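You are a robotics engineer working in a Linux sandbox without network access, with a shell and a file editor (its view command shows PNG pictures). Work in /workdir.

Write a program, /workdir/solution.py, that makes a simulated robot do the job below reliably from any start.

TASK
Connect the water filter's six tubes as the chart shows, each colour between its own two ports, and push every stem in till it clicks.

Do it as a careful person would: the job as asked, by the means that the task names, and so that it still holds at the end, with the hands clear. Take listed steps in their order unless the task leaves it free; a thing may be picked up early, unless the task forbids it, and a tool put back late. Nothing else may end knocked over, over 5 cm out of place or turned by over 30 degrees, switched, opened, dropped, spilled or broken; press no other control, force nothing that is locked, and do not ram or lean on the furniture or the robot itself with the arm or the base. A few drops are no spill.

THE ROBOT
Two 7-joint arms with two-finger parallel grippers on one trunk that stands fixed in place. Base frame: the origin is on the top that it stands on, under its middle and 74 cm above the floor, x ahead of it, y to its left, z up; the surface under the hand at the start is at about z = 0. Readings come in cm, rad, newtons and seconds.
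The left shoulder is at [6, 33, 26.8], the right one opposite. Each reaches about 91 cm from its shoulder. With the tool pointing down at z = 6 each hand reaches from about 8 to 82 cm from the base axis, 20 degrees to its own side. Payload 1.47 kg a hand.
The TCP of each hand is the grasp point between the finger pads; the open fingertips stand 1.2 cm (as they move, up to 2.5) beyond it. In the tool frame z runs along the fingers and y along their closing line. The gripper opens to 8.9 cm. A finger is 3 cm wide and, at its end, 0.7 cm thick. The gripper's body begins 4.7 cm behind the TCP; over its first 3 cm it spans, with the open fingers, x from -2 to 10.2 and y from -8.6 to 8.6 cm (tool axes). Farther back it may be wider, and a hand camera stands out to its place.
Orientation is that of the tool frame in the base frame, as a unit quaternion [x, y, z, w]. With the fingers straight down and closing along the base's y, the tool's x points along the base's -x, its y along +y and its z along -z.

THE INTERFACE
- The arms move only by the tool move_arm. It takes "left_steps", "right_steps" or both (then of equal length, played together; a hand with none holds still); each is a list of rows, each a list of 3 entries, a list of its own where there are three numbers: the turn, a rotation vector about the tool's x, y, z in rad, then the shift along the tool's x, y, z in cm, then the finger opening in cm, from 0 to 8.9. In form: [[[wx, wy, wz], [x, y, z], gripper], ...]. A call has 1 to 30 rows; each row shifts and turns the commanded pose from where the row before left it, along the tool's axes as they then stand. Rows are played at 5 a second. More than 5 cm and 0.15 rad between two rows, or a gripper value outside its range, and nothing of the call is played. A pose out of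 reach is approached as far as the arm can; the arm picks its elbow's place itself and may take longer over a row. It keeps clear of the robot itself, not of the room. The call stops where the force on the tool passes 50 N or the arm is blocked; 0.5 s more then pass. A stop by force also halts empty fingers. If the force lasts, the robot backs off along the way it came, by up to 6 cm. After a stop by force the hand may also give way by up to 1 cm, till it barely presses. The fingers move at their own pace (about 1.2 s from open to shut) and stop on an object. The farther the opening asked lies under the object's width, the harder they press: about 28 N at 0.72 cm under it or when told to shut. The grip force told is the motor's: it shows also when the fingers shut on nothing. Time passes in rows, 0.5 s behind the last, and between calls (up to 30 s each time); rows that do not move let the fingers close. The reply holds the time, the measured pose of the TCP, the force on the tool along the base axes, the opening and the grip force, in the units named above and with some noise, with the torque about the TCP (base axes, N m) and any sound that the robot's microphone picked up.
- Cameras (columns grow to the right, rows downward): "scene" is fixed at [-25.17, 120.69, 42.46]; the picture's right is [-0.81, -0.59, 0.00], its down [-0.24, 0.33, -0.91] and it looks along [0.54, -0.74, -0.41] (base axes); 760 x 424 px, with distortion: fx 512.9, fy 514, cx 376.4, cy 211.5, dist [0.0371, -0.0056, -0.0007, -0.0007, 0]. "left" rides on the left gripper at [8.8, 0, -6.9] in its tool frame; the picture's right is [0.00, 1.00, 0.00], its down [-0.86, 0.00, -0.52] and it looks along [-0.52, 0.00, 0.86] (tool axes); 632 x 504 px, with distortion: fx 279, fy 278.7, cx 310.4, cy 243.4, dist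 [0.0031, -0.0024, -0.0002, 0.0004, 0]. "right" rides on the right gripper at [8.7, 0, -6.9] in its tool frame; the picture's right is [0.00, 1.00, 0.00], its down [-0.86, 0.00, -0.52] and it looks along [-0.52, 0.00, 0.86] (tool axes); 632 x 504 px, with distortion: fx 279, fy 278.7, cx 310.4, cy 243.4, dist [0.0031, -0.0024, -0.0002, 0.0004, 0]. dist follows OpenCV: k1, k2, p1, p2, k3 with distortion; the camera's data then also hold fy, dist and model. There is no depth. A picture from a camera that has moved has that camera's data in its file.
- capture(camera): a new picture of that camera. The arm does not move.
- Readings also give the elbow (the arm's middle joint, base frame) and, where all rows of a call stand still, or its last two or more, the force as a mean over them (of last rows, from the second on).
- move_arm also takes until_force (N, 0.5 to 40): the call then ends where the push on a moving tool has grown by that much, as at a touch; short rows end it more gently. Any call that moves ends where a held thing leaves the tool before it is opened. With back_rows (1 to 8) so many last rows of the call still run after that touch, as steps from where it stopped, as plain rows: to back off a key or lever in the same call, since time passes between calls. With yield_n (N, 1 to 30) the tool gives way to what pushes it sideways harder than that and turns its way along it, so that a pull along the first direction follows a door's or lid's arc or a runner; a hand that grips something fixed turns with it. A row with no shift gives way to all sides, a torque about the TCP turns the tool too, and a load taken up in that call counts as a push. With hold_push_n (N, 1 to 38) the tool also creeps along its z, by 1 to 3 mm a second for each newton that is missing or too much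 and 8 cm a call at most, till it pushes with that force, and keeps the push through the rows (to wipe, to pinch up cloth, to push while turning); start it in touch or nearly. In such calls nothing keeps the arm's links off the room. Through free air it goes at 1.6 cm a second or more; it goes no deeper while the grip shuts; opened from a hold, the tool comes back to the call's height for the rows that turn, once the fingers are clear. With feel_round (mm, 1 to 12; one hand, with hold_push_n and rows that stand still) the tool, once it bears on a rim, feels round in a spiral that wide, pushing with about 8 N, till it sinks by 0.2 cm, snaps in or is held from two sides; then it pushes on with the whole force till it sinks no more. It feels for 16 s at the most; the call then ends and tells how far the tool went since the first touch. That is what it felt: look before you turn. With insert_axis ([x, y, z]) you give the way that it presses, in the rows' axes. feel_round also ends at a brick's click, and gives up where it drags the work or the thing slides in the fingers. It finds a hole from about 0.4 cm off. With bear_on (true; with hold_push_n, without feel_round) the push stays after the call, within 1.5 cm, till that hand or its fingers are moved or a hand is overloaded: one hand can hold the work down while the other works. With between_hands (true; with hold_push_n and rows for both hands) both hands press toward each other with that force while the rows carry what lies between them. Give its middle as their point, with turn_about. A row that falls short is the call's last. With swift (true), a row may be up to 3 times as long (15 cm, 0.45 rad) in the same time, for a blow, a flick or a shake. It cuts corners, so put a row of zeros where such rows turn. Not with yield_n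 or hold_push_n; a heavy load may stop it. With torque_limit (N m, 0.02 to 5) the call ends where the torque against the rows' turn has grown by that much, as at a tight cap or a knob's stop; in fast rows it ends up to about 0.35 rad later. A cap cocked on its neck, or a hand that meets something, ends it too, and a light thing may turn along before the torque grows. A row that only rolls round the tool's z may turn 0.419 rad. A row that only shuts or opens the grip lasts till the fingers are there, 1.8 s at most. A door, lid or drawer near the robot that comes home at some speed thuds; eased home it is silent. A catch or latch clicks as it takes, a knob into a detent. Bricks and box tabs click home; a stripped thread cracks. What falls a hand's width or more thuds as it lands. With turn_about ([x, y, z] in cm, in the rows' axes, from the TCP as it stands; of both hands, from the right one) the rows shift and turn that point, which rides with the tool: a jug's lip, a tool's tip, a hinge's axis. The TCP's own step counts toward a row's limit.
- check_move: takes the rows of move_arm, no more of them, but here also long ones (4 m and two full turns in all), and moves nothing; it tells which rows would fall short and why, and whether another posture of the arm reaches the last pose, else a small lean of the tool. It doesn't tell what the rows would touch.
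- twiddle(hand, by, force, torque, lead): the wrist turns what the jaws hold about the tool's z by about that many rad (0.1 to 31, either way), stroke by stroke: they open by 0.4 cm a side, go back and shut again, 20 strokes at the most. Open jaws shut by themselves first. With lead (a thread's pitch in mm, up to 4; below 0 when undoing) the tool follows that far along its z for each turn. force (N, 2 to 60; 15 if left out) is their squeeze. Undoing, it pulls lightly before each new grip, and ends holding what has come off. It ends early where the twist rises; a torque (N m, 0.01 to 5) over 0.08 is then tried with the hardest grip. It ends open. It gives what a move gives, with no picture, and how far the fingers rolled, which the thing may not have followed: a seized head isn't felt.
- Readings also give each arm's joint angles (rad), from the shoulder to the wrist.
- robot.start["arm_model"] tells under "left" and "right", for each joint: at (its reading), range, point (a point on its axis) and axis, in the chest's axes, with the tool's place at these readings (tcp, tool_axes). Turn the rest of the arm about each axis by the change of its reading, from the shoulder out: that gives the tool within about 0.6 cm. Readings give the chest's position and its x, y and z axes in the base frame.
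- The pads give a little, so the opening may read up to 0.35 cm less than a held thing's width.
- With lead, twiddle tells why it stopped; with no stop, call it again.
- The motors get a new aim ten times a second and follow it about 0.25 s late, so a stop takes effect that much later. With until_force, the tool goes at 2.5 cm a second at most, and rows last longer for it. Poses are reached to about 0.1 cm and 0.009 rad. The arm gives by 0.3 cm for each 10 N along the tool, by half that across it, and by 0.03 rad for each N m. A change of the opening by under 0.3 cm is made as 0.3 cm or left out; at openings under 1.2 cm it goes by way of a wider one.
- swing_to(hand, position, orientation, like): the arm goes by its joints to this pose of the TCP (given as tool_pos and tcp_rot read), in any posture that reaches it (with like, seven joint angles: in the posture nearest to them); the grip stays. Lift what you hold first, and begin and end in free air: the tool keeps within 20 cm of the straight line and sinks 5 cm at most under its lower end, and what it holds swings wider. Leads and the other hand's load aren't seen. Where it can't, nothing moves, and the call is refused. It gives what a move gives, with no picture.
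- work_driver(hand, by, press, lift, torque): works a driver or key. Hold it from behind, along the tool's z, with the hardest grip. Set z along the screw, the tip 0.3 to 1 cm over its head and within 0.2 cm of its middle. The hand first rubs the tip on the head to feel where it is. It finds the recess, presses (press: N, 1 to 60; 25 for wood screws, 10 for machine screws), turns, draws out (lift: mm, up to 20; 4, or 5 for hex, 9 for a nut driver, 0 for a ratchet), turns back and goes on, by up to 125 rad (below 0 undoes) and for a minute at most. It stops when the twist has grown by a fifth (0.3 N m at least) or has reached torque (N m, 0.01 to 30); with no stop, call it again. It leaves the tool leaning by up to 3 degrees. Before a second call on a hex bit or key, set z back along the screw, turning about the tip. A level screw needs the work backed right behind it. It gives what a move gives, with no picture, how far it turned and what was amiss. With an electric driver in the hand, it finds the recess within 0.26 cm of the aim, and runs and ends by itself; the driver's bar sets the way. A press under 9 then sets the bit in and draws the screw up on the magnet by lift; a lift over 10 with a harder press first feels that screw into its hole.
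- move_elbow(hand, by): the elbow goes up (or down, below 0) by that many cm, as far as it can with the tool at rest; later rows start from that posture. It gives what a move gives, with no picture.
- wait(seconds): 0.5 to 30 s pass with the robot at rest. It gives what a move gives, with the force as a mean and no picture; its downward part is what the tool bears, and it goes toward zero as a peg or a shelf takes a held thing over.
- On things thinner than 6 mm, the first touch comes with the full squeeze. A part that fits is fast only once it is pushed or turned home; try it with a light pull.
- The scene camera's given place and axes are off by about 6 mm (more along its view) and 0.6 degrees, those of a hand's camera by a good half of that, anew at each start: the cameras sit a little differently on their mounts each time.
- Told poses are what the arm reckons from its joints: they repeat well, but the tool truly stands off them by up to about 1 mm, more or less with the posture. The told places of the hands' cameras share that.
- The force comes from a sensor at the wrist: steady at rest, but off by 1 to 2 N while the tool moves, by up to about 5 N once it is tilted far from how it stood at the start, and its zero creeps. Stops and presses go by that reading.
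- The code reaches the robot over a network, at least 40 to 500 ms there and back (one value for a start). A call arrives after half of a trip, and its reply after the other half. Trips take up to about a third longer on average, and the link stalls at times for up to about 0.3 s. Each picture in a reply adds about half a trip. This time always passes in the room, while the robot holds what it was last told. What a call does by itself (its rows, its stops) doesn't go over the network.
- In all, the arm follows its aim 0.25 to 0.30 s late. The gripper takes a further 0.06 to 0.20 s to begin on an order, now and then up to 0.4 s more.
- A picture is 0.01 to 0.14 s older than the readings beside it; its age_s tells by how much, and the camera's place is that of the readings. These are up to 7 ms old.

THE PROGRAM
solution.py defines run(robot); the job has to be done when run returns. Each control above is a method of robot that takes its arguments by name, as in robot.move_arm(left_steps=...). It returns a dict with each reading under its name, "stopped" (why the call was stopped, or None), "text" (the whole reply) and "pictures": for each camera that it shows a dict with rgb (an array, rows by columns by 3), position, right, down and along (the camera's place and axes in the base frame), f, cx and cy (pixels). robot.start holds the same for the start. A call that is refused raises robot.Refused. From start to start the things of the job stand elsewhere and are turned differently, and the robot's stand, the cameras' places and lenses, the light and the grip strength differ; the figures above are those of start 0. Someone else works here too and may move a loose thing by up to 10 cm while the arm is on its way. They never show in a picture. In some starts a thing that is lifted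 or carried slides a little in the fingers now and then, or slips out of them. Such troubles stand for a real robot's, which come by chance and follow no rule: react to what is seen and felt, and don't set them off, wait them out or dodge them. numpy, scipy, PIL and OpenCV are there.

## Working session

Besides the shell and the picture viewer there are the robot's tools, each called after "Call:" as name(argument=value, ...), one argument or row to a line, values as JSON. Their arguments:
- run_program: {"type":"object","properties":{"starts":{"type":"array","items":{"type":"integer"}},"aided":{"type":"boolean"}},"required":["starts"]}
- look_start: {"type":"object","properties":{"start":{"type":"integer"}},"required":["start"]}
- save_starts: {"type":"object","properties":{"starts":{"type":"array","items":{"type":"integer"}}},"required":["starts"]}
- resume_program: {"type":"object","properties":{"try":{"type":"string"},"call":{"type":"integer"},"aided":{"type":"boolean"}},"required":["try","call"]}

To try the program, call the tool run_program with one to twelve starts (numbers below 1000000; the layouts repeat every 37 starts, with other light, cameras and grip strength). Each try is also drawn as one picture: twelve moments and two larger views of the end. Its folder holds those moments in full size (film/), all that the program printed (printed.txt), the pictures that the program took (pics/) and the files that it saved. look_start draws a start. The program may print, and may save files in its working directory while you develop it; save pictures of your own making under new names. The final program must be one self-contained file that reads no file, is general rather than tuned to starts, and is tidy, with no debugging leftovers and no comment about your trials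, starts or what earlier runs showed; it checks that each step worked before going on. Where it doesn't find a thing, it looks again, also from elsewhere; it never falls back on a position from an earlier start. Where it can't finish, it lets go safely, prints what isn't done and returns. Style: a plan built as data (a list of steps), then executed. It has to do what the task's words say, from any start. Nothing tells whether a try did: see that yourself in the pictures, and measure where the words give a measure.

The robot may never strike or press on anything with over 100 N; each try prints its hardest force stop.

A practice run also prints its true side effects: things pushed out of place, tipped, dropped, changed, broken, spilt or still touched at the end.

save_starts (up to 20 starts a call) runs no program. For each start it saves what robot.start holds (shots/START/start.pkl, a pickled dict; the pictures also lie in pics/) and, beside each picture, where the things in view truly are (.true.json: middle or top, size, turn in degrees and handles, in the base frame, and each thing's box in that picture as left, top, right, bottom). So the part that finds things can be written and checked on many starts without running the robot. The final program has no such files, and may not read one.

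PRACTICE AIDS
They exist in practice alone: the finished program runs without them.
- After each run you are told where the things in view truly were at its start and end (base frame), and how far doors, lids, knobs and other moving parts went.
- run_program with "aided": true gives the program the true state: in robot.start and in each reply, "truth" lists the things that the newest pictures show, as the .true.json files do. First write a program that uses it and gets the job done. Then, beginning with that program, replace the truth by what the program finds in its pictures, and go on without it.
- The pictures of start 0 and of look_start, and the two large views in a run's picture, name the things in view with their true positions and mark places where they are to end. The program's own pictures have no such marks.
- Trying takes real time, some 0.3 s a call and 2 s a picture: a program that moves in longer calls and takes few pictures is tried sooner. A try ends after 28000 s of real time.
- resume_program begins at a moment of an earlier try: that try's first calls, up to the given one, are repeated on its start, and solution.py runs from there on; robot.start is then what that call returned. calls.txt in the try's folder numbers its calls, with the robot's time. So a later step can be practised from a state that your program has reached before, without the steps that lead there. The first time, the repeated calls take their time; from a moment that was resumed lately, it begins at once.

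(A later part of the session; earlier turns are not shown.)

```bash
cd /workdir && cp final_v1.py solution.py && ls && wc -l src/*.py solution.py && cat final.py && cat mk.sh
```

```text
an.py
dev
ds.py
ed.py
endcheck.py
final.py
final_v1.py
hang.pkl
lib.py
mk.sh
mkstate.py
mock.py
montage.py
pics
runs
sh.py
sheetof.py
shots
show.py
solution.py
src
src_old1
src_old2
src_old3
src_old4
start0
t1.py
t10.py
t11.py
t12.py
t12b.py
t13.py
t14.py
t15.py
t16.py
t17.py
t18.py
t19.py
t2.py
t20.py
t21.py
t22.py
t23.py
t24.py
t25.py
t26.py
t27.py
t28.py
t29.py
t3.py
t30.py
t31.py
t32.py
t33.py
t34.py
t35.py
t35b.py
t36.py
t37.py
t38.py
t39.py
t39b.py
t39c.py
t4.py
t40.py
t41.py
t42.py
t43.py
t44.py
t45.py
t46.py
t47.py
t48.py
t49.py
t5.py
t50.py
t51.py
t52.py
t53.py
t54.py
t55.py
t56.py
t57.py
t58.py
t59.py
t6.py
t7.py
t8.py
t9.py
tr.py
v
vis.py
   133 src/a_head.py
    96 src/b_kin.py
   115 src/c_view.py
   118 src/d_board.py
   222 src/e_tubes.py
   200 src/h_room.py
   102 src/i_arm.py
   311 src/j_grasp.py
   110 src/k_push.py
   408 src/m_job.py
    25 src/z_run.py
  1816 solution.py
  3656 total
import glob, re, ast, builtins
text = '\n\n\n'.join(open(f).read().strip('\n') for f in sorted(glob.glob('/workdir/src/[a-z]_*.py'))) + '\n'
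text = re.sub(r'^ *note\(.*\n', '', text, flags=re.M)
text = re.sub(r'\n{4,}', '\n\n\n', text)
open('/workdir/solution.py', 'w').write(text)
tree = ast.parse(text)
names = [n.id for n in ast.walk(tree) if isinstance(n, ast.Name) and isinstance(n.ctx, ast.Load)] + [n.attr for n in ast.walk(tree) if isinstance(n, ast.Attribute)]
strings = [n.value for n in ast.walk(tree) if isinstance(n, ast.Constant) and isinstance(n.value, str)]
for n in ast.walk(tree):
    if isinstance(n, (ast.FunctionDef, ast.ClassDef)) and n.name not in names + strings + ['run', '__init__']: print('unused def', n.name)
    if isinstance(n, ast.FunctionDef):
        loads = {m.id for m in ast.walk(n) if isinstance(m, ast.Name) and isinstance(m.ctx, ast.Load)}
        stores = {m.id for m in ast.walk(n) if isinstance(m, ast.Name) and isinstance(m.ctx, ast.Store)} | {a.arg for a in n.args.args}
        if stores - loads - {'_', 'self'}: print('unused in', n.name, stores - loads - {'_', 'self'})
top = {m.id for n in tree.body if isinstance(n, ast.Assign) for m in ast.walk(n) if isinstance(m, ast.Name) and isinstance(m.ctx, ast.Store)}
print('unused top', top - set(names))
defined = {n.name for n in ast.walk(tree) if isinstance(n, (ast.FunctionDef, ast.ClassDef))} | {m.id for m in ast.walk(tree) if isinstance(m, ast.Name) and isinstance(m.ctx, ast.Store)} | {a.arg for a in ast.walk(tree) if isinstance(a, ast.arg)} | {(a.asname or a.name) for a in ast.walk(tree) if isinstance(a, ast.alias)} | {h.name for h in ast.walk(tree) if isinstance(h, ast.ExceptHandler)}
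print('undefined', {n.id for n in ast.walk(tree) if isinstance(n, ast.Name)} - defined - set(dir(builtins)))
print('lines', text.count('\n'), 'long', [(i + 1, len(l)) for i, l in enumerate(text.split('\n')) if len(l) > 125])
#!/bin/bash
cd /workdir; cat src/[a-y]_*.py dev/aid.py "$@" > solution.py; python3 -c "import ast;ast.parse(open('/workdir/solution.py').read())"
```

```bash
cd /workdir && cat src/a_head.py src/k_push.py
```

```text
"""Connects the six tubes of the water filter with the left hand.

Lengths are in cm, angles in rad and forces in N. A pose is a 4 x 4 matrix in the base frame.
A plug's frame has its origin at the stem's tip and its z along the stem, outward.
"""
from collections import Counter, namedtuple
from contextlib import suppress
from itertools import islice

import cv2
import numpy as np
from scipy import ndimage
from scipy.optimize import least_squares
from scipy.spatial import cKDTree
from scipy.spatial.transform import Rotation as Rot

# The chart: each tube's colour and its two ports, in the order in which they are connected.
CHART = [
    ("green", "membrane in", "carbon out"),
    ("white", "polisher out", "faucet"),
    ("blue", "membrane pure", "polisher in"),
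    ("yellow", "carbon in", "sediment out"),
    ("black", "membrane waste", "drain"),
    ("red", "sediment in", "supply"),
]

# The board's ports in its own frame: x toward the chart, y toward the supply.
PORTS = {
    "supply": (3.0, 20.5), "faucet": (-4.0, -20.5), "drain": (6.0, -20.5),
    "sediment in": (-8.6, 12.5), "sediment out": (8.6, 12.5),
    "carbon out": (-8.6, 5.0), "carbon in": (8.6, 5.0),
    "membrane in": (-8.6, -3.8), "membrane waste": (8.6, -1.7), "membrane pure": (8.6, -5.9),
    "polisher in": (-8.6, -12.6), "polisher out": (8.6, -12.6),
}
CARTRIDGES = [(12.5, 2.65), (5.0, 2.65), (-3.8, 3.2), (-12.6, 2.65)]  # y and radius
CARTRIDGE_HALF = 6.85
BOARD_HALF, BOARD_TOP, PORT_TOP, POST_RADIUS, BORE_RADIUS = (12.5, 25.0), 1.1, 6.25, 0.9, 0.345
CHART_WIDTH, CHART_HEIGHT, CHART_LEAN = 42.0, 30.4, np.radians(29.6)
STEM, PLUG, STEM_RADIUS, SLEEVE_RADIUS, TUBE_RADIUS = 1.6, 4.4, 0.32, 0.7, 0.32
LENGTHS = {"red": 22, "yellow": 18, "green": 18, "blue": 26, "black": 26, "white": 22}
STANDS_UP = 20  # a shorter tube carries its own weight
UP = np.array([0.0, 0.0, 1.0])


class Trouble(Exception):
    """A step did not work."""


# ---------------------------------------------------------------- geometry

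def unit(v):
    v = np.asarray(v, float)
    return v / np.maximum(np.linalg.norm(v, axis=-1, keepdims=True), 1e-9)


def heading(angle):
    """The level direction at this angle from the base's x."""
    return np.stack([np.cos(angle), np.sin(angle), np.zeros_like(angle)], -1)


def rotation(vectors):
    return Rot.from_rotvec(np.reshape(vectors, (-1, 3))).as_matrix().reshape(np.shape(vectors) + (3,))


def spin_between(a, b):
    """The rotation vectors, in the base frame, that turn the frames a to the frames b."""
    R = b[..., :3, :3] @ np.swapaxes(a[..., :3, :3], -1, -2)
    return Rot.from_matrix(R.reshape(-1, 3, 3)).as_rotvec().reshape(R.shape[:-1])


def norm(v):
    return np.linalg.norm(v, axis=-1)


def pose(R, p):
    R, p = np.asarray(R, float), np.asarray(p, float)
    T = np.zeros(np.broadcast_shapes(R.shape[:-2], p.shape[:-1]) + (4, 4))
    T[..., :3, :3], T[..., :3, 3], T[..., 3, 3] = R, p, 1
    return T


def frame(origin, z, x):
    """The pose with this z and with its x as near to the given one as can be."""
    z = unit(z)
    y = unit(np.cross(z, x))
    return pose(np.stack(np.broadcast_arrays(np.cross(y, z), y, z), -1), origin)


def shifted(T, v):
    return pose(T[..., :3, :3], T[..., :3, 3] + v)


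def place(T, points):
    """Points given in the frames T, in the base frame."""
    return points @ np.swapaxes(T[..., :3, :3], -1, -2) + T[..., None, :3, 3]


def angle_between(a, b):
    return np.arccos(np.clip((unit(a) * unit(b)).sum(-1), -1, 1))


def across(direction):
    """Two directions square to the given one and to each other."""
    direction = np.asarray(direction, float)
    other = np.where(np.abs(direction[..., 2:]) < 0.9, UP, [1.0, 0.0, 0.0])
    first = unit(np.cross(direction, other))
    return first, np.cross(direction, first)


def to_segment(p, a, b):
    """Distance of the points p from the line piece a-b."""
    ab = b - a
    t = np.clip(((p - a) * ab).sum(-1) / (ab * ab).sum(-1), 0, 1)
    return np.linalg.norm(p - a - t[..., None] * ab, axis=-1)


def to_box(p, low, high):
    """Distance of the points p from a box, below zero inside it."""
    out = np.maximum(np.asarray(low) - p, p - np.asarray(high))
    return np.linalg.norm(np.maximum(out, 0), axis=-1) + np.minimum(out.max(-1), 0)


def rear(plugs):
    return plugs[..., :3, 3] - PLUG * plugs[..., :3, 2]


def resampled(line, step):
    """The same line with its points evenly spaced, about a step apart."""
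    along = np.r_[0, np.cumsum(np.linalg.norm(np.diff(line, axis=0), axis=1))]
    at = np.linspace(0, along[-1], max(2, int(round(along[-1] / step)) + 1))
    return np.stack([np.interp(at, along, column) for column in line.T], 1)


# ---------------------------------------------------------------- putting a held plug into its port

CAUGHT, ENTERED = 0.42, 0.65  # how deep a stem is that sticks in the bore's mouth, and one that is surely in it


class Search:
    """Where the bore may be, as reckoned for the tip, from how deep the stem got at each touch."""

    def __init__(self, middle, spread):
        xy, z = np.arange(-1.0, 1.01, 0.04), np.arange(-0.6, 0.61, 0.05)
        self.cells = np.stack(np.meshgrid(xy, xy, z, indexing="ij"), -1)
        distance = np.einsum("...i,ij,...j", self.cells - middle, np.linalg.inv(spread), self.cells - middle)
        self.odds = (1 + distance / 5) ** -4

    def best(self):
        chance = ndimage.gaussian_filter(self.odds.sum(2), 1.5)
        i, j = np.unravel_index(chance.argmax(), chance.shape)
        near = self.odds[max(i - 2, 0):i + 3, max(j - 2, 0):j + 3].sum((0, 1))
        return np.r_[self.cells[i, j, 0, :2], near @ self.cells[0, 0, :, 2] / near.sum()]

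    def touched(self, tip):
        """Takes in a touch that ended with the tip here, outside the bore."""
        miss = norm(self.cells[..., :2] - tip[:2])
        sunk = np.interp(miss, [0.06, 0.2], [0.15, 0.0])
        fits = np.exp(-0.5 * ((self.cells[..., 2] - sunk - tip[2]) / (0.035 + 0.3 * sunk)) ** 2) + 0.01
        self.odds *= fits * np.interp(miss, [0.05, 0.13, 0.95, 1.2], [0.05, 1, 1, 0.05])
        self.odds = ndimage.gaussian_filter(self.odds / self.odds.sum(), (0.4, 0.4, 0.3))


def give(tool, force):
    """How far the arm gives under a force."""
    return 0.015 * (force + tool[:3, 2] * (tool[:3, 2] @ force))


def push_on(arm, unloaded, more, farther):
    """One step down, by so much more force and so much farther, that also eases the force from the side."""
    aside = (arm.force - unloaded) * [1, 1, 0]
    aside *= 1.2 * min(1, 6 / max(norm(aside), 1))
    arm.nudge(give(arm.aim, aside - more * UP) - farther * UP, 0.16, rest=2)
    return arm.force - unloaded


def push_in(arm, rim, hold, unloaded):
    """Pushes the stem on till it clicks and is home, or goes no farther. Tells whether it clicked, and its depth."""
    arm.sounds, force, depth = "", np.zeros(3), 0
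    for _ in range(24):
        if force[2] < 4:
            force = push_on(arm, unloaded, 0, 0.26 if depth > 0.6 else 0.18)
        else:
            force = push_on(arm, unloaded, 6 if norm(force[:2]) < 2.5 else 1.5, 0.04)
        depth = rim - (arm.pose @ hold)[2, 3]
        note("  push %.2f" % depth, force, arm.sounds.strip(), arm.width)
        clicked = "snap" in arm.sounds or "click" in arm.sounds
        if clicked or force[2] > (8.5 if depth < ENTERED else 36) or depth > STEM + 0.9 or arm.width < SHUT - 0.3:
            break
    firm = np.clip(force[2] + 6, 16, 34)
    for _ in range(3):
        if clicked and force[2] < firm:
            force = push_on(arm, unloaded, 5, 0.04)
            note("  more %.2f" % (rim - (arm.pose @ hold)[2, 3]), force)
    arm.nudge(give(arm.aim, UP * max(0, force[2] - 2)), 0.3, rest=2)
    return clicked, depth


def straighten(arm, mouth, rim, hold, unloaded):
    """Tilts a plug that sticks askew one way and the other, and pushes again. Tells what push_in tells."""
    plug = arm.pose @ hold
    askew = np.sign((mouth - plug[:3, 3]) @ plug[:3, 0])
    for tilt in (-0.11 * askew, 0.22 * askew):
        arm.nudge(UP * max(0, rim - 0.7 - (arm.pose @ hold)[2, 3]), 0.3)
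        R = rotation(tilt * plug[:3, 1])
        arm.glide([pose(R, mouth - R @ mouth) @ arm.aim], 0.3, 0.04, rest=2)
        note("  tilt", tilt, arm.force - unloaded)
        clicked, depth = push_in(arm, rim, hold, unloaded)
        if clicked or depth > STEM + 0.9:
            break
    return clicked, depth


def seat(arm, port, hold, offset):
    """Touches the port lightly, here and there, till the stem sinks in, and pushes it home.

    The search begins at the offset from where the port should be. Tells the offset at which the stem went in.
    """
    level, unloaded, side = arm.aim, arm.force, (arm.aim @ hold)[:3, 0]
    search = Search(offset, 0.08 ** 2 * np.eye(3) + 0.12 ** 2 * np.outer(side, side))
    for _ in range(24):
        guess = search.best()
        above = shifted(level, port + guess + 0.35 * UP - (level @ hold)[:3, 3])
        arm.glide([shifted(arm.aim, UP * max(0, above[2, 3] - arm.aim[2, 3])), above], 0.5, rest=1)
        miss = (above - arm.pose)[:3, 3] * [1, 1, 0]
        arm.nudge(0.6 * miss - 1.3 * UP, 0.05, until_force=4.5)
        tip = (arm.pose @ hold)[:3, 3] - port
        note("  probe", guess, "->", tip, arm.force)
        if arm.width < SHUT - 0.3:
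            raise Trouble("the plug left the fingers")
        if tip[2] < guess[2] - 0.18:
            arm.rest()
            rim = port[2] + guess[2]
            clicked, depth = push_in(arm, rim, hold, unloaded)
            if not clicked and CAUGHT < depth < STEM + 0.9:
                clicked, depth = straighten(arm, port, rim, hold, unloaded)
            if clicked:
                return tip * [1, 1, 0]
            if depth > ENTERED:
                raise Trouble("the stem did not click")
        search.touched(tip)
    raise Trouble("the bore was not found")
```

```bash
cd /workdir && cat src/m_job.py src/z_run.py
```

```text
# ---------------------------------------------------------------- the job's steps

# Places from which to look down for the board.
OVERVIEWS = [(25, 48, 45), (28, 42, 50), (22, 54, 50), (32, 48, 44)]
# Eye, target and the heading of the picture's foot, in the board's frame, for the views of its ports.
PORT_VIEWS = [((-6, 9, 31), (-2, 7, 6), 0), ((1, 2, 31), (0, 7, 6), 70), ((1, 14, 31), (0, 7, 6), -70),
              ((7, 0, 33), (0, 2, 6), -150), ((1, -3, 31), (0, -8, 6), -80), ((-5, -9, 31), (-1, -7, 6), 0)]
# Corners of the parts of the table on which to look for tubes, in the board's frame.
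AREAS = [((-26, 24), (24, 44)), ((-26, -44), (24, -24)), ((-16, -26), (14, 4)), ((-16, -4), (14, 26)),
         ((-34, -14), (-12, 28))]
NEAR = 27  # from how far a free plug is seen well


def slanting(slant):
    """Directions all round that lean this far from straight up."""
    return np.cos(slant) * UP + np.sin(slant) * heading(np.radians(np.arange(0, 360, 30)))


class Job:
    """The steps of the plan, and what is known of the work so far."""

    def __init__(self, robot):
        self.arm = Arm(robot)
        self.room = self.planner = self.chooser = None
        self.surveyed = False
        self.overviews, self.areas = list(OVERVIEWS), list(AREAS)
        self.held = self.hold = None          # the colour of the tube in the fingers, and its plug's pose in them
        self.thickness = SHUT                 # how far apart the fingers are on what they hold
        self.trail = []                       # the postures and poses by which the held plug has been bent over
        self.offsets = [np.zeros(3)]          # how far from where the ports should be the stems have gone in
        self.moved, self.bent = set(), set()  # tubes that have been laid elsewhere, and that have been bent over
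        self.tries = Counter()                # how often a way to take each tube's free plug has been sought

    # ---- steps

    def make_room(self):
        """Lifts the left hand and its elbow, and takes the right arm out of the way."""
        arm = self.arm
        arm.opening = 0.0
        arm.nudge(UP * max(0, 38 - arm.aim[2, 3]))
        with suppress(arm.robot.Refused):
            arm.call("move_elbow", hand="left", by=20)
        if not arm.park_other_hand():
            raise Trouble("the right hand is still in the way")

    def survey(self):
        """Finds the board, its ports and the chart's stand, and where the camera truly sits."""
        arm = self.arm
        eye = self.overviews.pop(0)
        self.overviews.append(eye)
        arm.glide([arm.viewpoint(eye, (eye[0] + 1, eye[1], 6), heading(0.0))], 4.5, 0.14)
        rough = find_board(arm.look())
        arm.white = arm.white * white_of(arm.view, board_pose(*rough))
        views = [arm.look()]
        self.furnish(board_pose(*rough), views[0])
        for eye, target, foot in PORT_VIEWS:
            eye, target = place(self.room.board, np.array([eye, target]))
            tool = arm.viewpoint(eye, target, heading(rough[3] + np.radians(foot)))
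            postures, price = self.planner.postures(tool[None, None], arm.joints)
            if np.isfinite(price[0]) and self.travel(postures[0, 0], tool):
                views.append(arm.look())
        board, arm.correction = calibrate(views, rough)
        self.furnish(board, views[0])
        self.surveyed = True

    def plug_in(self, colour, port, other_port):
        """Puts one end of a tube into this port, unless it is there already."""
        if port in self.room.filled:
            return
        if other_port in self.room.filled:
            self.bend_in(colour, port, other_port)
        else:
            self.fetch(colour, port, other_port)

    def inspect(self, side):
        """Looks whether the plugs on one half of the board are still home, and notes those that are not."""
        room, views = self.room, []
        ports = [(colour, port) for colour, *pair in CHART for port in pair if side * PORTS[port][1] > 0]
        points = np.array([room.ports[port] + UP * height for _, port in ports for height in (0, PLUG)])
        for _ in range(3):
            views.append(self.view_of(points, 33, slanting(0.7), [view.eye for view in views]))
        for colour, port in ports:
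            if port in room.filled and not sits_home(views, colour, room.ports[port]):
                note("  NOT HOME", colour, port)
                room.filled.remove(port)
                self.bent.add(colour)

    def withdraw(self):
        """Takes the hand up and away from the tubes."""
        self.view_of(port_points(self.room.board), 44, UP[None])

    def undone(self):
        """The plugs that are not home, by their tubes' colours and their ports."""
        filled = self.room.filled if self.surveyed else ()
        return [(colour, port) for colour, *pair in CHART for port in pair if port not in filled]

    # ---- getting about

    def furnish(self, board, overview):
        self.room = Room(board, find_chart(overview, board))
        self.planner = Planner(self.arm.kinematics, self.room)
        self.chooser = Chooser(self.planner)

    def travel(self, q, goal, lowest=0.0):
        """Swings the arm to a posture by a free way. Tells whether it got there."""
        stops = self.planner.route(self.arm.joints, q, self.arm.opening, self.room.others(self.held), lowest)
        return stops is not None and all(self.arm.swing(stop, goal if stop is q else None) for stop in stops)

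    def carry(self, way, first, last):
        """Takes the held plug through these poses of a way."""
        arm, unloaded = self.arm, self.arm.force
        for q, plug in zip(way.postures[first:last], way.plugs[first:last]):
            self.trail.append((arm.joints, arm.aim))
            if not arm.swing(q, plug @ np.linalg.inv(way.hold)) or norm(arm.force - unloaded) > 8:
                self.chooser.failed.append(way.plugs[-1] @ np.linalg.inv(way.hold))
                raise Trouble("something holds the plug back")
            self.check_grip()

    def lift_to(self, way):
        """Lifts the held tube clear of everything and takes it to the start of a way."""
        tool = way.plugs[0] @ np.linalg.inv(way.hold)
        self.arm.nudge(UP * max(0, 31 - (self.arm.aim @ way.hold)[2, 3]), 2.5)
        self.check_grip()
        if not self.travel(way.postures[0], tool, lowest=28):
            raise Trouble("the arm did not get through with the plug")

    # ---- looking

    def view_of(self, points, distance, wanted, earlier=()):
        """A picture of the points from about this far, from about one of the wanted directions."""
        self.arm.grip(0)
        if self.arm.width > 0.3:
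            self.arm.grip(WIDE)
            raise Trouble("something is caught between the fingers")
        for tool, q in self.chooser.viewpoints(self.arm, points, distance, wanted, earlier)[:5]:
            if self.travel(q, tool):
                return self.arm.look()
        raise Trouble("there is no place to look from")

    def find_loose(self, colour):
        """A sighting of a loose tube; other loose tubes that are seen on the way are noted."""
        room, sightings = self.room, []

        def grid(area):
            return place(room.board, level_grid(*area, 10, 1).reshape(-1, 3))

        if colour in room.tubes:
            middle = room.tubes[colour].mean(0)
            self.areas.sort(key=lambda area: norm(grid(area).mean(0) - middle))
        for area in list(self.areas):
            self.areas.append(self.areas.pop(self.areas.index(area)))
            views = [self.view_of(grid(area), 35, slanting(0.3))]
            for _ in range(2):
                views = views + [self.view_of(grid(area), 35, slanting(0.3), [view.eye for view in views])]
                sightings.append(find_tube(views, colour, room))
                if sightings[-1].merit > LIKELY:
                    break
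            self.note_others(colour, views)
            if sightings[-1].merit > LIKELY:
                break
        best = max(sightings, key=lambda sighting: sighting.merit)
        if not best.plugs:
            raise Trouble("the tube is not seen")
        room.tubes[colour] = best.line
        note("  loose", colour, best.merit, *best.plugs)
        return best

    def note_others(self, colour, views):
        """Notes where the other loose tubes lie, as far as these pictures tell."""
        room = self.room
        for other in sorted(self.loose() - {colour}):
            if other not in room.tubes or views[0].shows(views[0].project(room.tubes[other])[0]).mean() > 0.5:
                sighting = find_tube(views, other, room)
                if sighting.merit > LIKELY:
                    room.tubes[other] = sighting.line

    def loose(self):
        return {colour for colour, *ports in CHART if not self.room.filled.intersection(ports)}

    def stands_up(self, colour):
        return LENGTHS[colour] < STANDS_UP and colour not in self.bent

    def lose_sight(self, colour, port):
        """Notes that a tube that sits in this port may be anywhere in its reach, and gives that reach."""
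        reach = reach_of(self.room.outlet(port), LENGTHS[colour], 0.5 if self.stands_up(colour) else 2.3)
        self.room.tubes[colour] = reach.reshape(-1, 3)
        return reach

    def find_free(self, colour, port):
        """The free plug of a tube that sits in this port, and two pictures that show it, one from near."""
        room = self.room
        reach = np.r_[self.lose_sight(colour, port)[::3, 4::5, ::3].reshape(-1, 3), [room.outlet(port)]]
        points, distance, slant = (reach, NEAR, 1.0) if self.stands_up(colour) else (reach, 40, 0.4)
        views = [self.view_of(points, distance, slanting(slant))]
        for needed in np.linspace(CLEAR, SEEN, 6):
            views = views[-2:] + [self.view_of(points, distance, slanting(slant), [view.eye for view in views[-2:]])]
            courses = trace(views, colour, room, room.outlet(port), UP, LENGTHS[colour] + 1.6)
            plug, _, line, seen = plug_at_end(views, colour, *courses)
            others = [view for view in views[:-1] if shown_by(view, colour, plug) > SEEN
                      and angle_between(view.eye - plug[:3, 3], views[-1].eye - plug[:3, 3]) > 0.5]
            note("  free", colour, plug, seen, np.array([shown_by(view, colour, plug) for view in views]), len(others), norm(views[-1].eye - plug[:3, 3]))
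            if seen > 0.25 and distance == NEAR and others and shown_by(views[-1], colour, plug) > needed:
                room.tubes[colour] = resampled(line, 0.5)
                return plug, [others[-1], views[-1]]
            points, distance, slant = (line[len(line) // 2::2], NEAR, 0.8) if seen > 0.25 else (reach, 40, 0.4)
        raise Trouble("the free plug is not seen")

    def look_across(self, colour, way, views):
        """The frame of a hanging plug once it is at rest, from a close look across the hand's way to it."""
        plug = first = way.plugs[1]
        wanted = about_axis(plug, np.radians([-90, -75, -60, 60, 75, 90]))[:, :3, 0]
        last_eye = (way.plugs[0] @ np.linalg.inv(way.hold) @ self.arm.mount)[:3, 3]
        view = self.view_of(np.linspace(plug[:3, 3], rear(plug), 3), 19, wanted, [last_eye])
        for _ in range(12):
            plug, _ = fit_plug([view], colour, plug, (0.6, 0.6, 0.6, 0.12, 0.12), rounds=16)
            view = self.arm.look(1.0)
            later, score = fit_plug([view], colour, plug, (0.2, 0.2, 0.2, 0.03, 0.03))
            note("  across", later, score, "drift", apart(view, plug, later), apart(view, first, later))
            if score < SEEN or apart(view, first, later) > 0.8:
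                raise Trouble("the plug is not where it was")
            if apart(view, plug, later) < 0.08:
                return fit_plug([view] + views, colour, later, ROUGH)[0], [view] + views
        raise Trouble("the plug does not come to rest")

    # ---- handling plugs

    def fetch(self, colour, port, other_port):
        """Picks a loose tube up and plugs it in; one that lies badly is first laid somewhere better."""
        toward = self.room.ports[other_port] - self.room.ports[port]
        for _ in range(2):
            tube = self.find_loose(colour)
            ways = self.chooser.first_end(colour, tube.plugs, port, toward, self.arm.joints)
            price = ways[0].price if ways else np.inf
            if (ways and (price < 10 or colour in self.moved)) or not self.lay_elsewhere(colour, tube, price - 4):
                break
        else:
            raise Trouble("the tube still lies badly")
        if not ways:
            raise Trouble("there is no way to take the tube")
        taking, bringing = ways
        note("first", colour, port, taking.price, bringing.price, taking.hold, taking.plugs[1], bringing.plugs[-1], taking.postures[1], bringing.postures[-1])
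        self.take(colour, taking, tube.views)
        self.lift_to(bringing)
        self.carry(bringing, 1, -1)
        self.insert(port)
        self.lose_sight(colour, port)

    def lay_elsewhere(self, colour, tube, limit):
        """Lays a loose tube on a free part of the table, if it can be taken for this price. Tells whether it did."""
        by_plug = self.chooser.any_grasp(colour, tube.plugs, self.arm.joints)
        by_tube = self.chooser.tube_grasp(colour, self.arm.joints)
        way = cheapest([(by_plug, 0), (by_tube, 0)])
        if way is None or way.price > limit:
            return False
        note("move", colour, way.price, way.hold, way.plugs[1], way.postures[1])
        if by_plug and way.hold is by_plug.hold:
            self.take(colour, way, tube.views)
        else:
            self.approach(way)
            self.close_on(colour, way.plugs[1], way.hold, SHUT_ON_TUBE, beyond=0.6)
        self.moved.add(colour)
        self.lay_down()
        return True

    def bend_in(self, colour, port, first_port):
        """Takes the free plug of a tube, bends the tube over and plugs it in."""
        room, arm = self.room, self.arm
        plug, views = self.find_free(colour, first_port)
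        way = self.chooser.second_end(colour, plug, port, first_port, arm.joints)
        self.tries[colour] += 1
        if way is None or (way.price > 9 and self.tries[colour] % 2 == 0):
            to_end, to_port = room.board[:3, 1] * PORTS[first_port][1], room.ports[port] - room.ports[first_port]
            self.swing_round(colour, first_port, to_end if self.tries[colour] % 3 else to_port)
            raise Trouble("the free plug could not be taken where it hung")
        note("second", colour, port, way.price, way.hold, way.plugs[1], way.plugs[-1], way.postures[1], way.postures[-1])
        plug, views = self.look_across(colour, way, views)
        self.take(colour, way._replace(plugs=np.r_[[backed_off(plug, STAND_OFF), plug], way.plugs[2:]]), views)
        self.bent.add(colour)
        self.carry(way, 2, -1)
        self.insert(port)
        outlets = room.outlet(first_port), room.outlet(port)
        room.tubes[colour] = arch(*outlets, -UP, LENGTHS[colour], np.linspace(0, 1, 50))

    def swing_round(self, colour, port, toward):
        """Lifts a tube that hangs from a port round toward a direction, and lets it hang there."""
        way = self.chooser.swing_round(colour, port, toward, self.arm.joints)
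        if way is not None:
            note("swing", way.price, way.hold, way.plugs[1], way.plugs[-1], way.postures[1], way.postures[-1])
            self.approach(way)
            self.close_on(colour, way.plugs[1], way.hold, SHUT_ON_TUBE)
            self.arm.glide(way.plugs[2:] @ np.linalg.inv(way.hold), 0.5, 0.06, until_force=5)
            note("swung", self.arm.reply["stopped"], self.arm.pose @ way.hold, self.arm.width)
            self.let_go()
            self.lose_sight(colour, port)

    def approach(self, way):
        """Goes to the start of a way and opens the fingers. The grasp counts as failed till it has worked."""
        tools = way.plugs[:2] @ np.linalg.inv(way.hold)
        self.chooser.failed.append(tools[1])
        if not self.travel(way.postures[0], tools[0]):
            raise Trouble("there is no free way to the plug")
        self.arm.grip(WIDE)

    def take(self, colour, way, views):
        """Goes near a plug, looks at it once more and grips it."""
        self.approach(way)
        view = self.arm.look()
        plug, _ = fit_plug([view] + views, colour, way.plugs[1], ROUGH, rounds=18)
        _, best = fit_plug([view], colour, plug, ROUGH)
        note("  last look", plug, shown_by(view, colour, plug), best, np.array([shown_by(v, colour, plug) for v in views]), "moved", (plug[:3, 3] - way.plugs[1][:3, 3]) @ plug[:3, :3])
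        if shown_by(view, colour, plug) < max(SEEN, 0.75 * best):
            raise Trouble("the plug is not where it was")
        self.close_on(colour, self.room.settled(plug), way.hold, SHUT)
        note(self.watch())

    def close_on(self, colour, plug, hold, thickness, beyond=0.0):
        """Brings the fingers into this hold on a plug, or up to so far beyond till they touch, and shuts them."""
        arm, from_plug, side = self.arm, np.linalg.inv(hold), plug[:3, 0]
        tools = backed_off(plug, np.linspace(0, 0.4, 9)[:, None]) @ from_plug
        clear = self.planner.hand_room(tools, AJAR) > 0.03
        if not clear.any():
            raise Trouble("there is no room for the fingers")
        tool = tools[clear.argmax()]
        arm.opening = AJAR
        arm.glide([backed_off(plug, 1.8) @ from_plug], 1.2, rest=1)
        miss = (arm.aim - arm.pose)[:3, 3]
        if not arm.glide([shifted(tool, 0.6 * miss - beyond * side)], 0.4, until_force=8):
            note("  met", (arm.pose - tool)[:3, 3], arm.force)
            if norm((arm.pose - tool)[:3, 3]) > 0.3 + beyond:
                raise Trouble("the fingers met something")
            arm.nudge(0.08 * side)
        arm.grip(0)
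        self.held, self.hold, self.thickness, self.trail = colour, hold, thickness, []
        note("  width", arm.width)
        self.check_grip()
        self.chooser.failed.pop()

    def check_grip(self):
        if abs(self.arm.width - self.thickness) > 0.22:
            raise Trouble("the tube is not in the fingers as it should be")

    def insert(self, name):
        """Seats the held plug in the port under it, and lets go."""
        arm, port = self.arm, self.room.ports[name]
        self.chooser.failed.append(shifted(arm.aim, -UP * (HOVER + STEM)))
        if self.hold[0, 2] > 0:
            slid = slide_in_fingers(arm.look(), self.hold)
            note("  held", slid, self.watch(False))
            self.hold = shifted(self.hold, self.hold[:3, 2] * slid * (abs(slid) > 0.15))
        arm.rest()
        self.offsets.append(seat(arm, port, self.hold, np.mean(self.offsets, 0)))
        self.room.filled.add(name)
        self.chooser.failed.pop()
        self.let_go()

    def let_go(self):
        """Opens the fingers a little and draws them off the plug, feeling for a way out if they are caught."""
        arm, side = self.arm, (self.arm.aim @ self.hold)[:3, 0]
        arm.grip(LOOSE)
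        self.held = self.hold = None
        way_out = [shifted(arm.aim, 2.5 * side + 3 * UP), shifted(arm.aim, 6 * side + 6 * UP)]
        if not arm.glide(way_out, 0.5, until_force=8):
            note("  CAUGHT", arm.force, arm.reply["stopped"])
            for way in (-arm.aim[:3, 2], side, UP):
                arm.nudge(4 * way, 0.5, until_force=6)

    def lay_down(self):
        """Lays the held tube on a free part of the table."""
        colour = self.held
        way = self.chooser.lay_down(colour, self.hold, self.arm.aim @ self.hold, self.arm.joints)
        if way is None:
            raise Trouble("there is no place to lay the tube down")
        note("lay", way.price, way.plugs[-1], way.postures[-1])
        self.lift_to(way)
        self.carry(way, 1, None)
        self.let_go()
        tip, along = way.plugs[-1][:3, 3], way.plugs[-1][:3, 2]
        self.room.tubes[colour] = np.linspace(tip, tip - along * (LENGTHS[colour] + 2 * PLUG), 60)

    def recover(self):
        """After a step has failed: gets clear of things and lets go of what the fingers hold."""
        arm = self.arm
        if self.held and arm.width > 0.25:
            arm.nudge(UP * 2.5, 0.5)
            if self.held in self.loose():
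                try:
                    return self.lay_down()
                except Trouble:
                    arm.nudge(UP * min(0, 10 - arm.aim[2, 3]), 1.0, until_force=6)
            else:
                for q, tool in self.trail[:1:-1]:
                    arm.swing(q, tool)
            self.let_go()
        else:
            self.held = self.hold = None
            arm.grip(max(arm.opening, LOOSE))
            arm.nudge(4 * unit(UP - arm.aim[:3, 2]), 1.0, until_force=15)


# ---------------------------------------------------------------- the plan

TRIES, ROUNDS = 4, 3

PREPARATION = [("make_room",), ("survey",)]
WORK = [("plug_in", colour, *ports) for colour, a, b in CHART for ports in ((a, b), (b, a))]
WORK += [("inspect", 1), ("inspect", -1), ("withdraw",)]


def carry_out(job, step, *arguments):
    """Does a step of the plan, in a few tries at most. Tells whether it worked."""
    setbacks = Trouble, job.arm.robot.Refused, ValueError, LookupError
    for _ in range(TRIES):
        try:
            getattr(job, step)(*arguments)
            return True
        except setbacks as trouble:
            print(step, *arguments, "-", trouble)
            with suppress(*setbacks):
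                job.recover()
    return False


def run(robot):
    job = Job(robot)
    if all(carry_out(job, *step) for step in PREPARATION):
        for _ in range(ROUNDS):
            if job.undone():
                for step in WORK:
                    carry_out(job, *step)
    for colour, port in job.undone():
        print(f"Not done: the {colour} tube is not plugged into {port}.")
    if not job.undone():
        print("All twelve stems have clicked home.")
```

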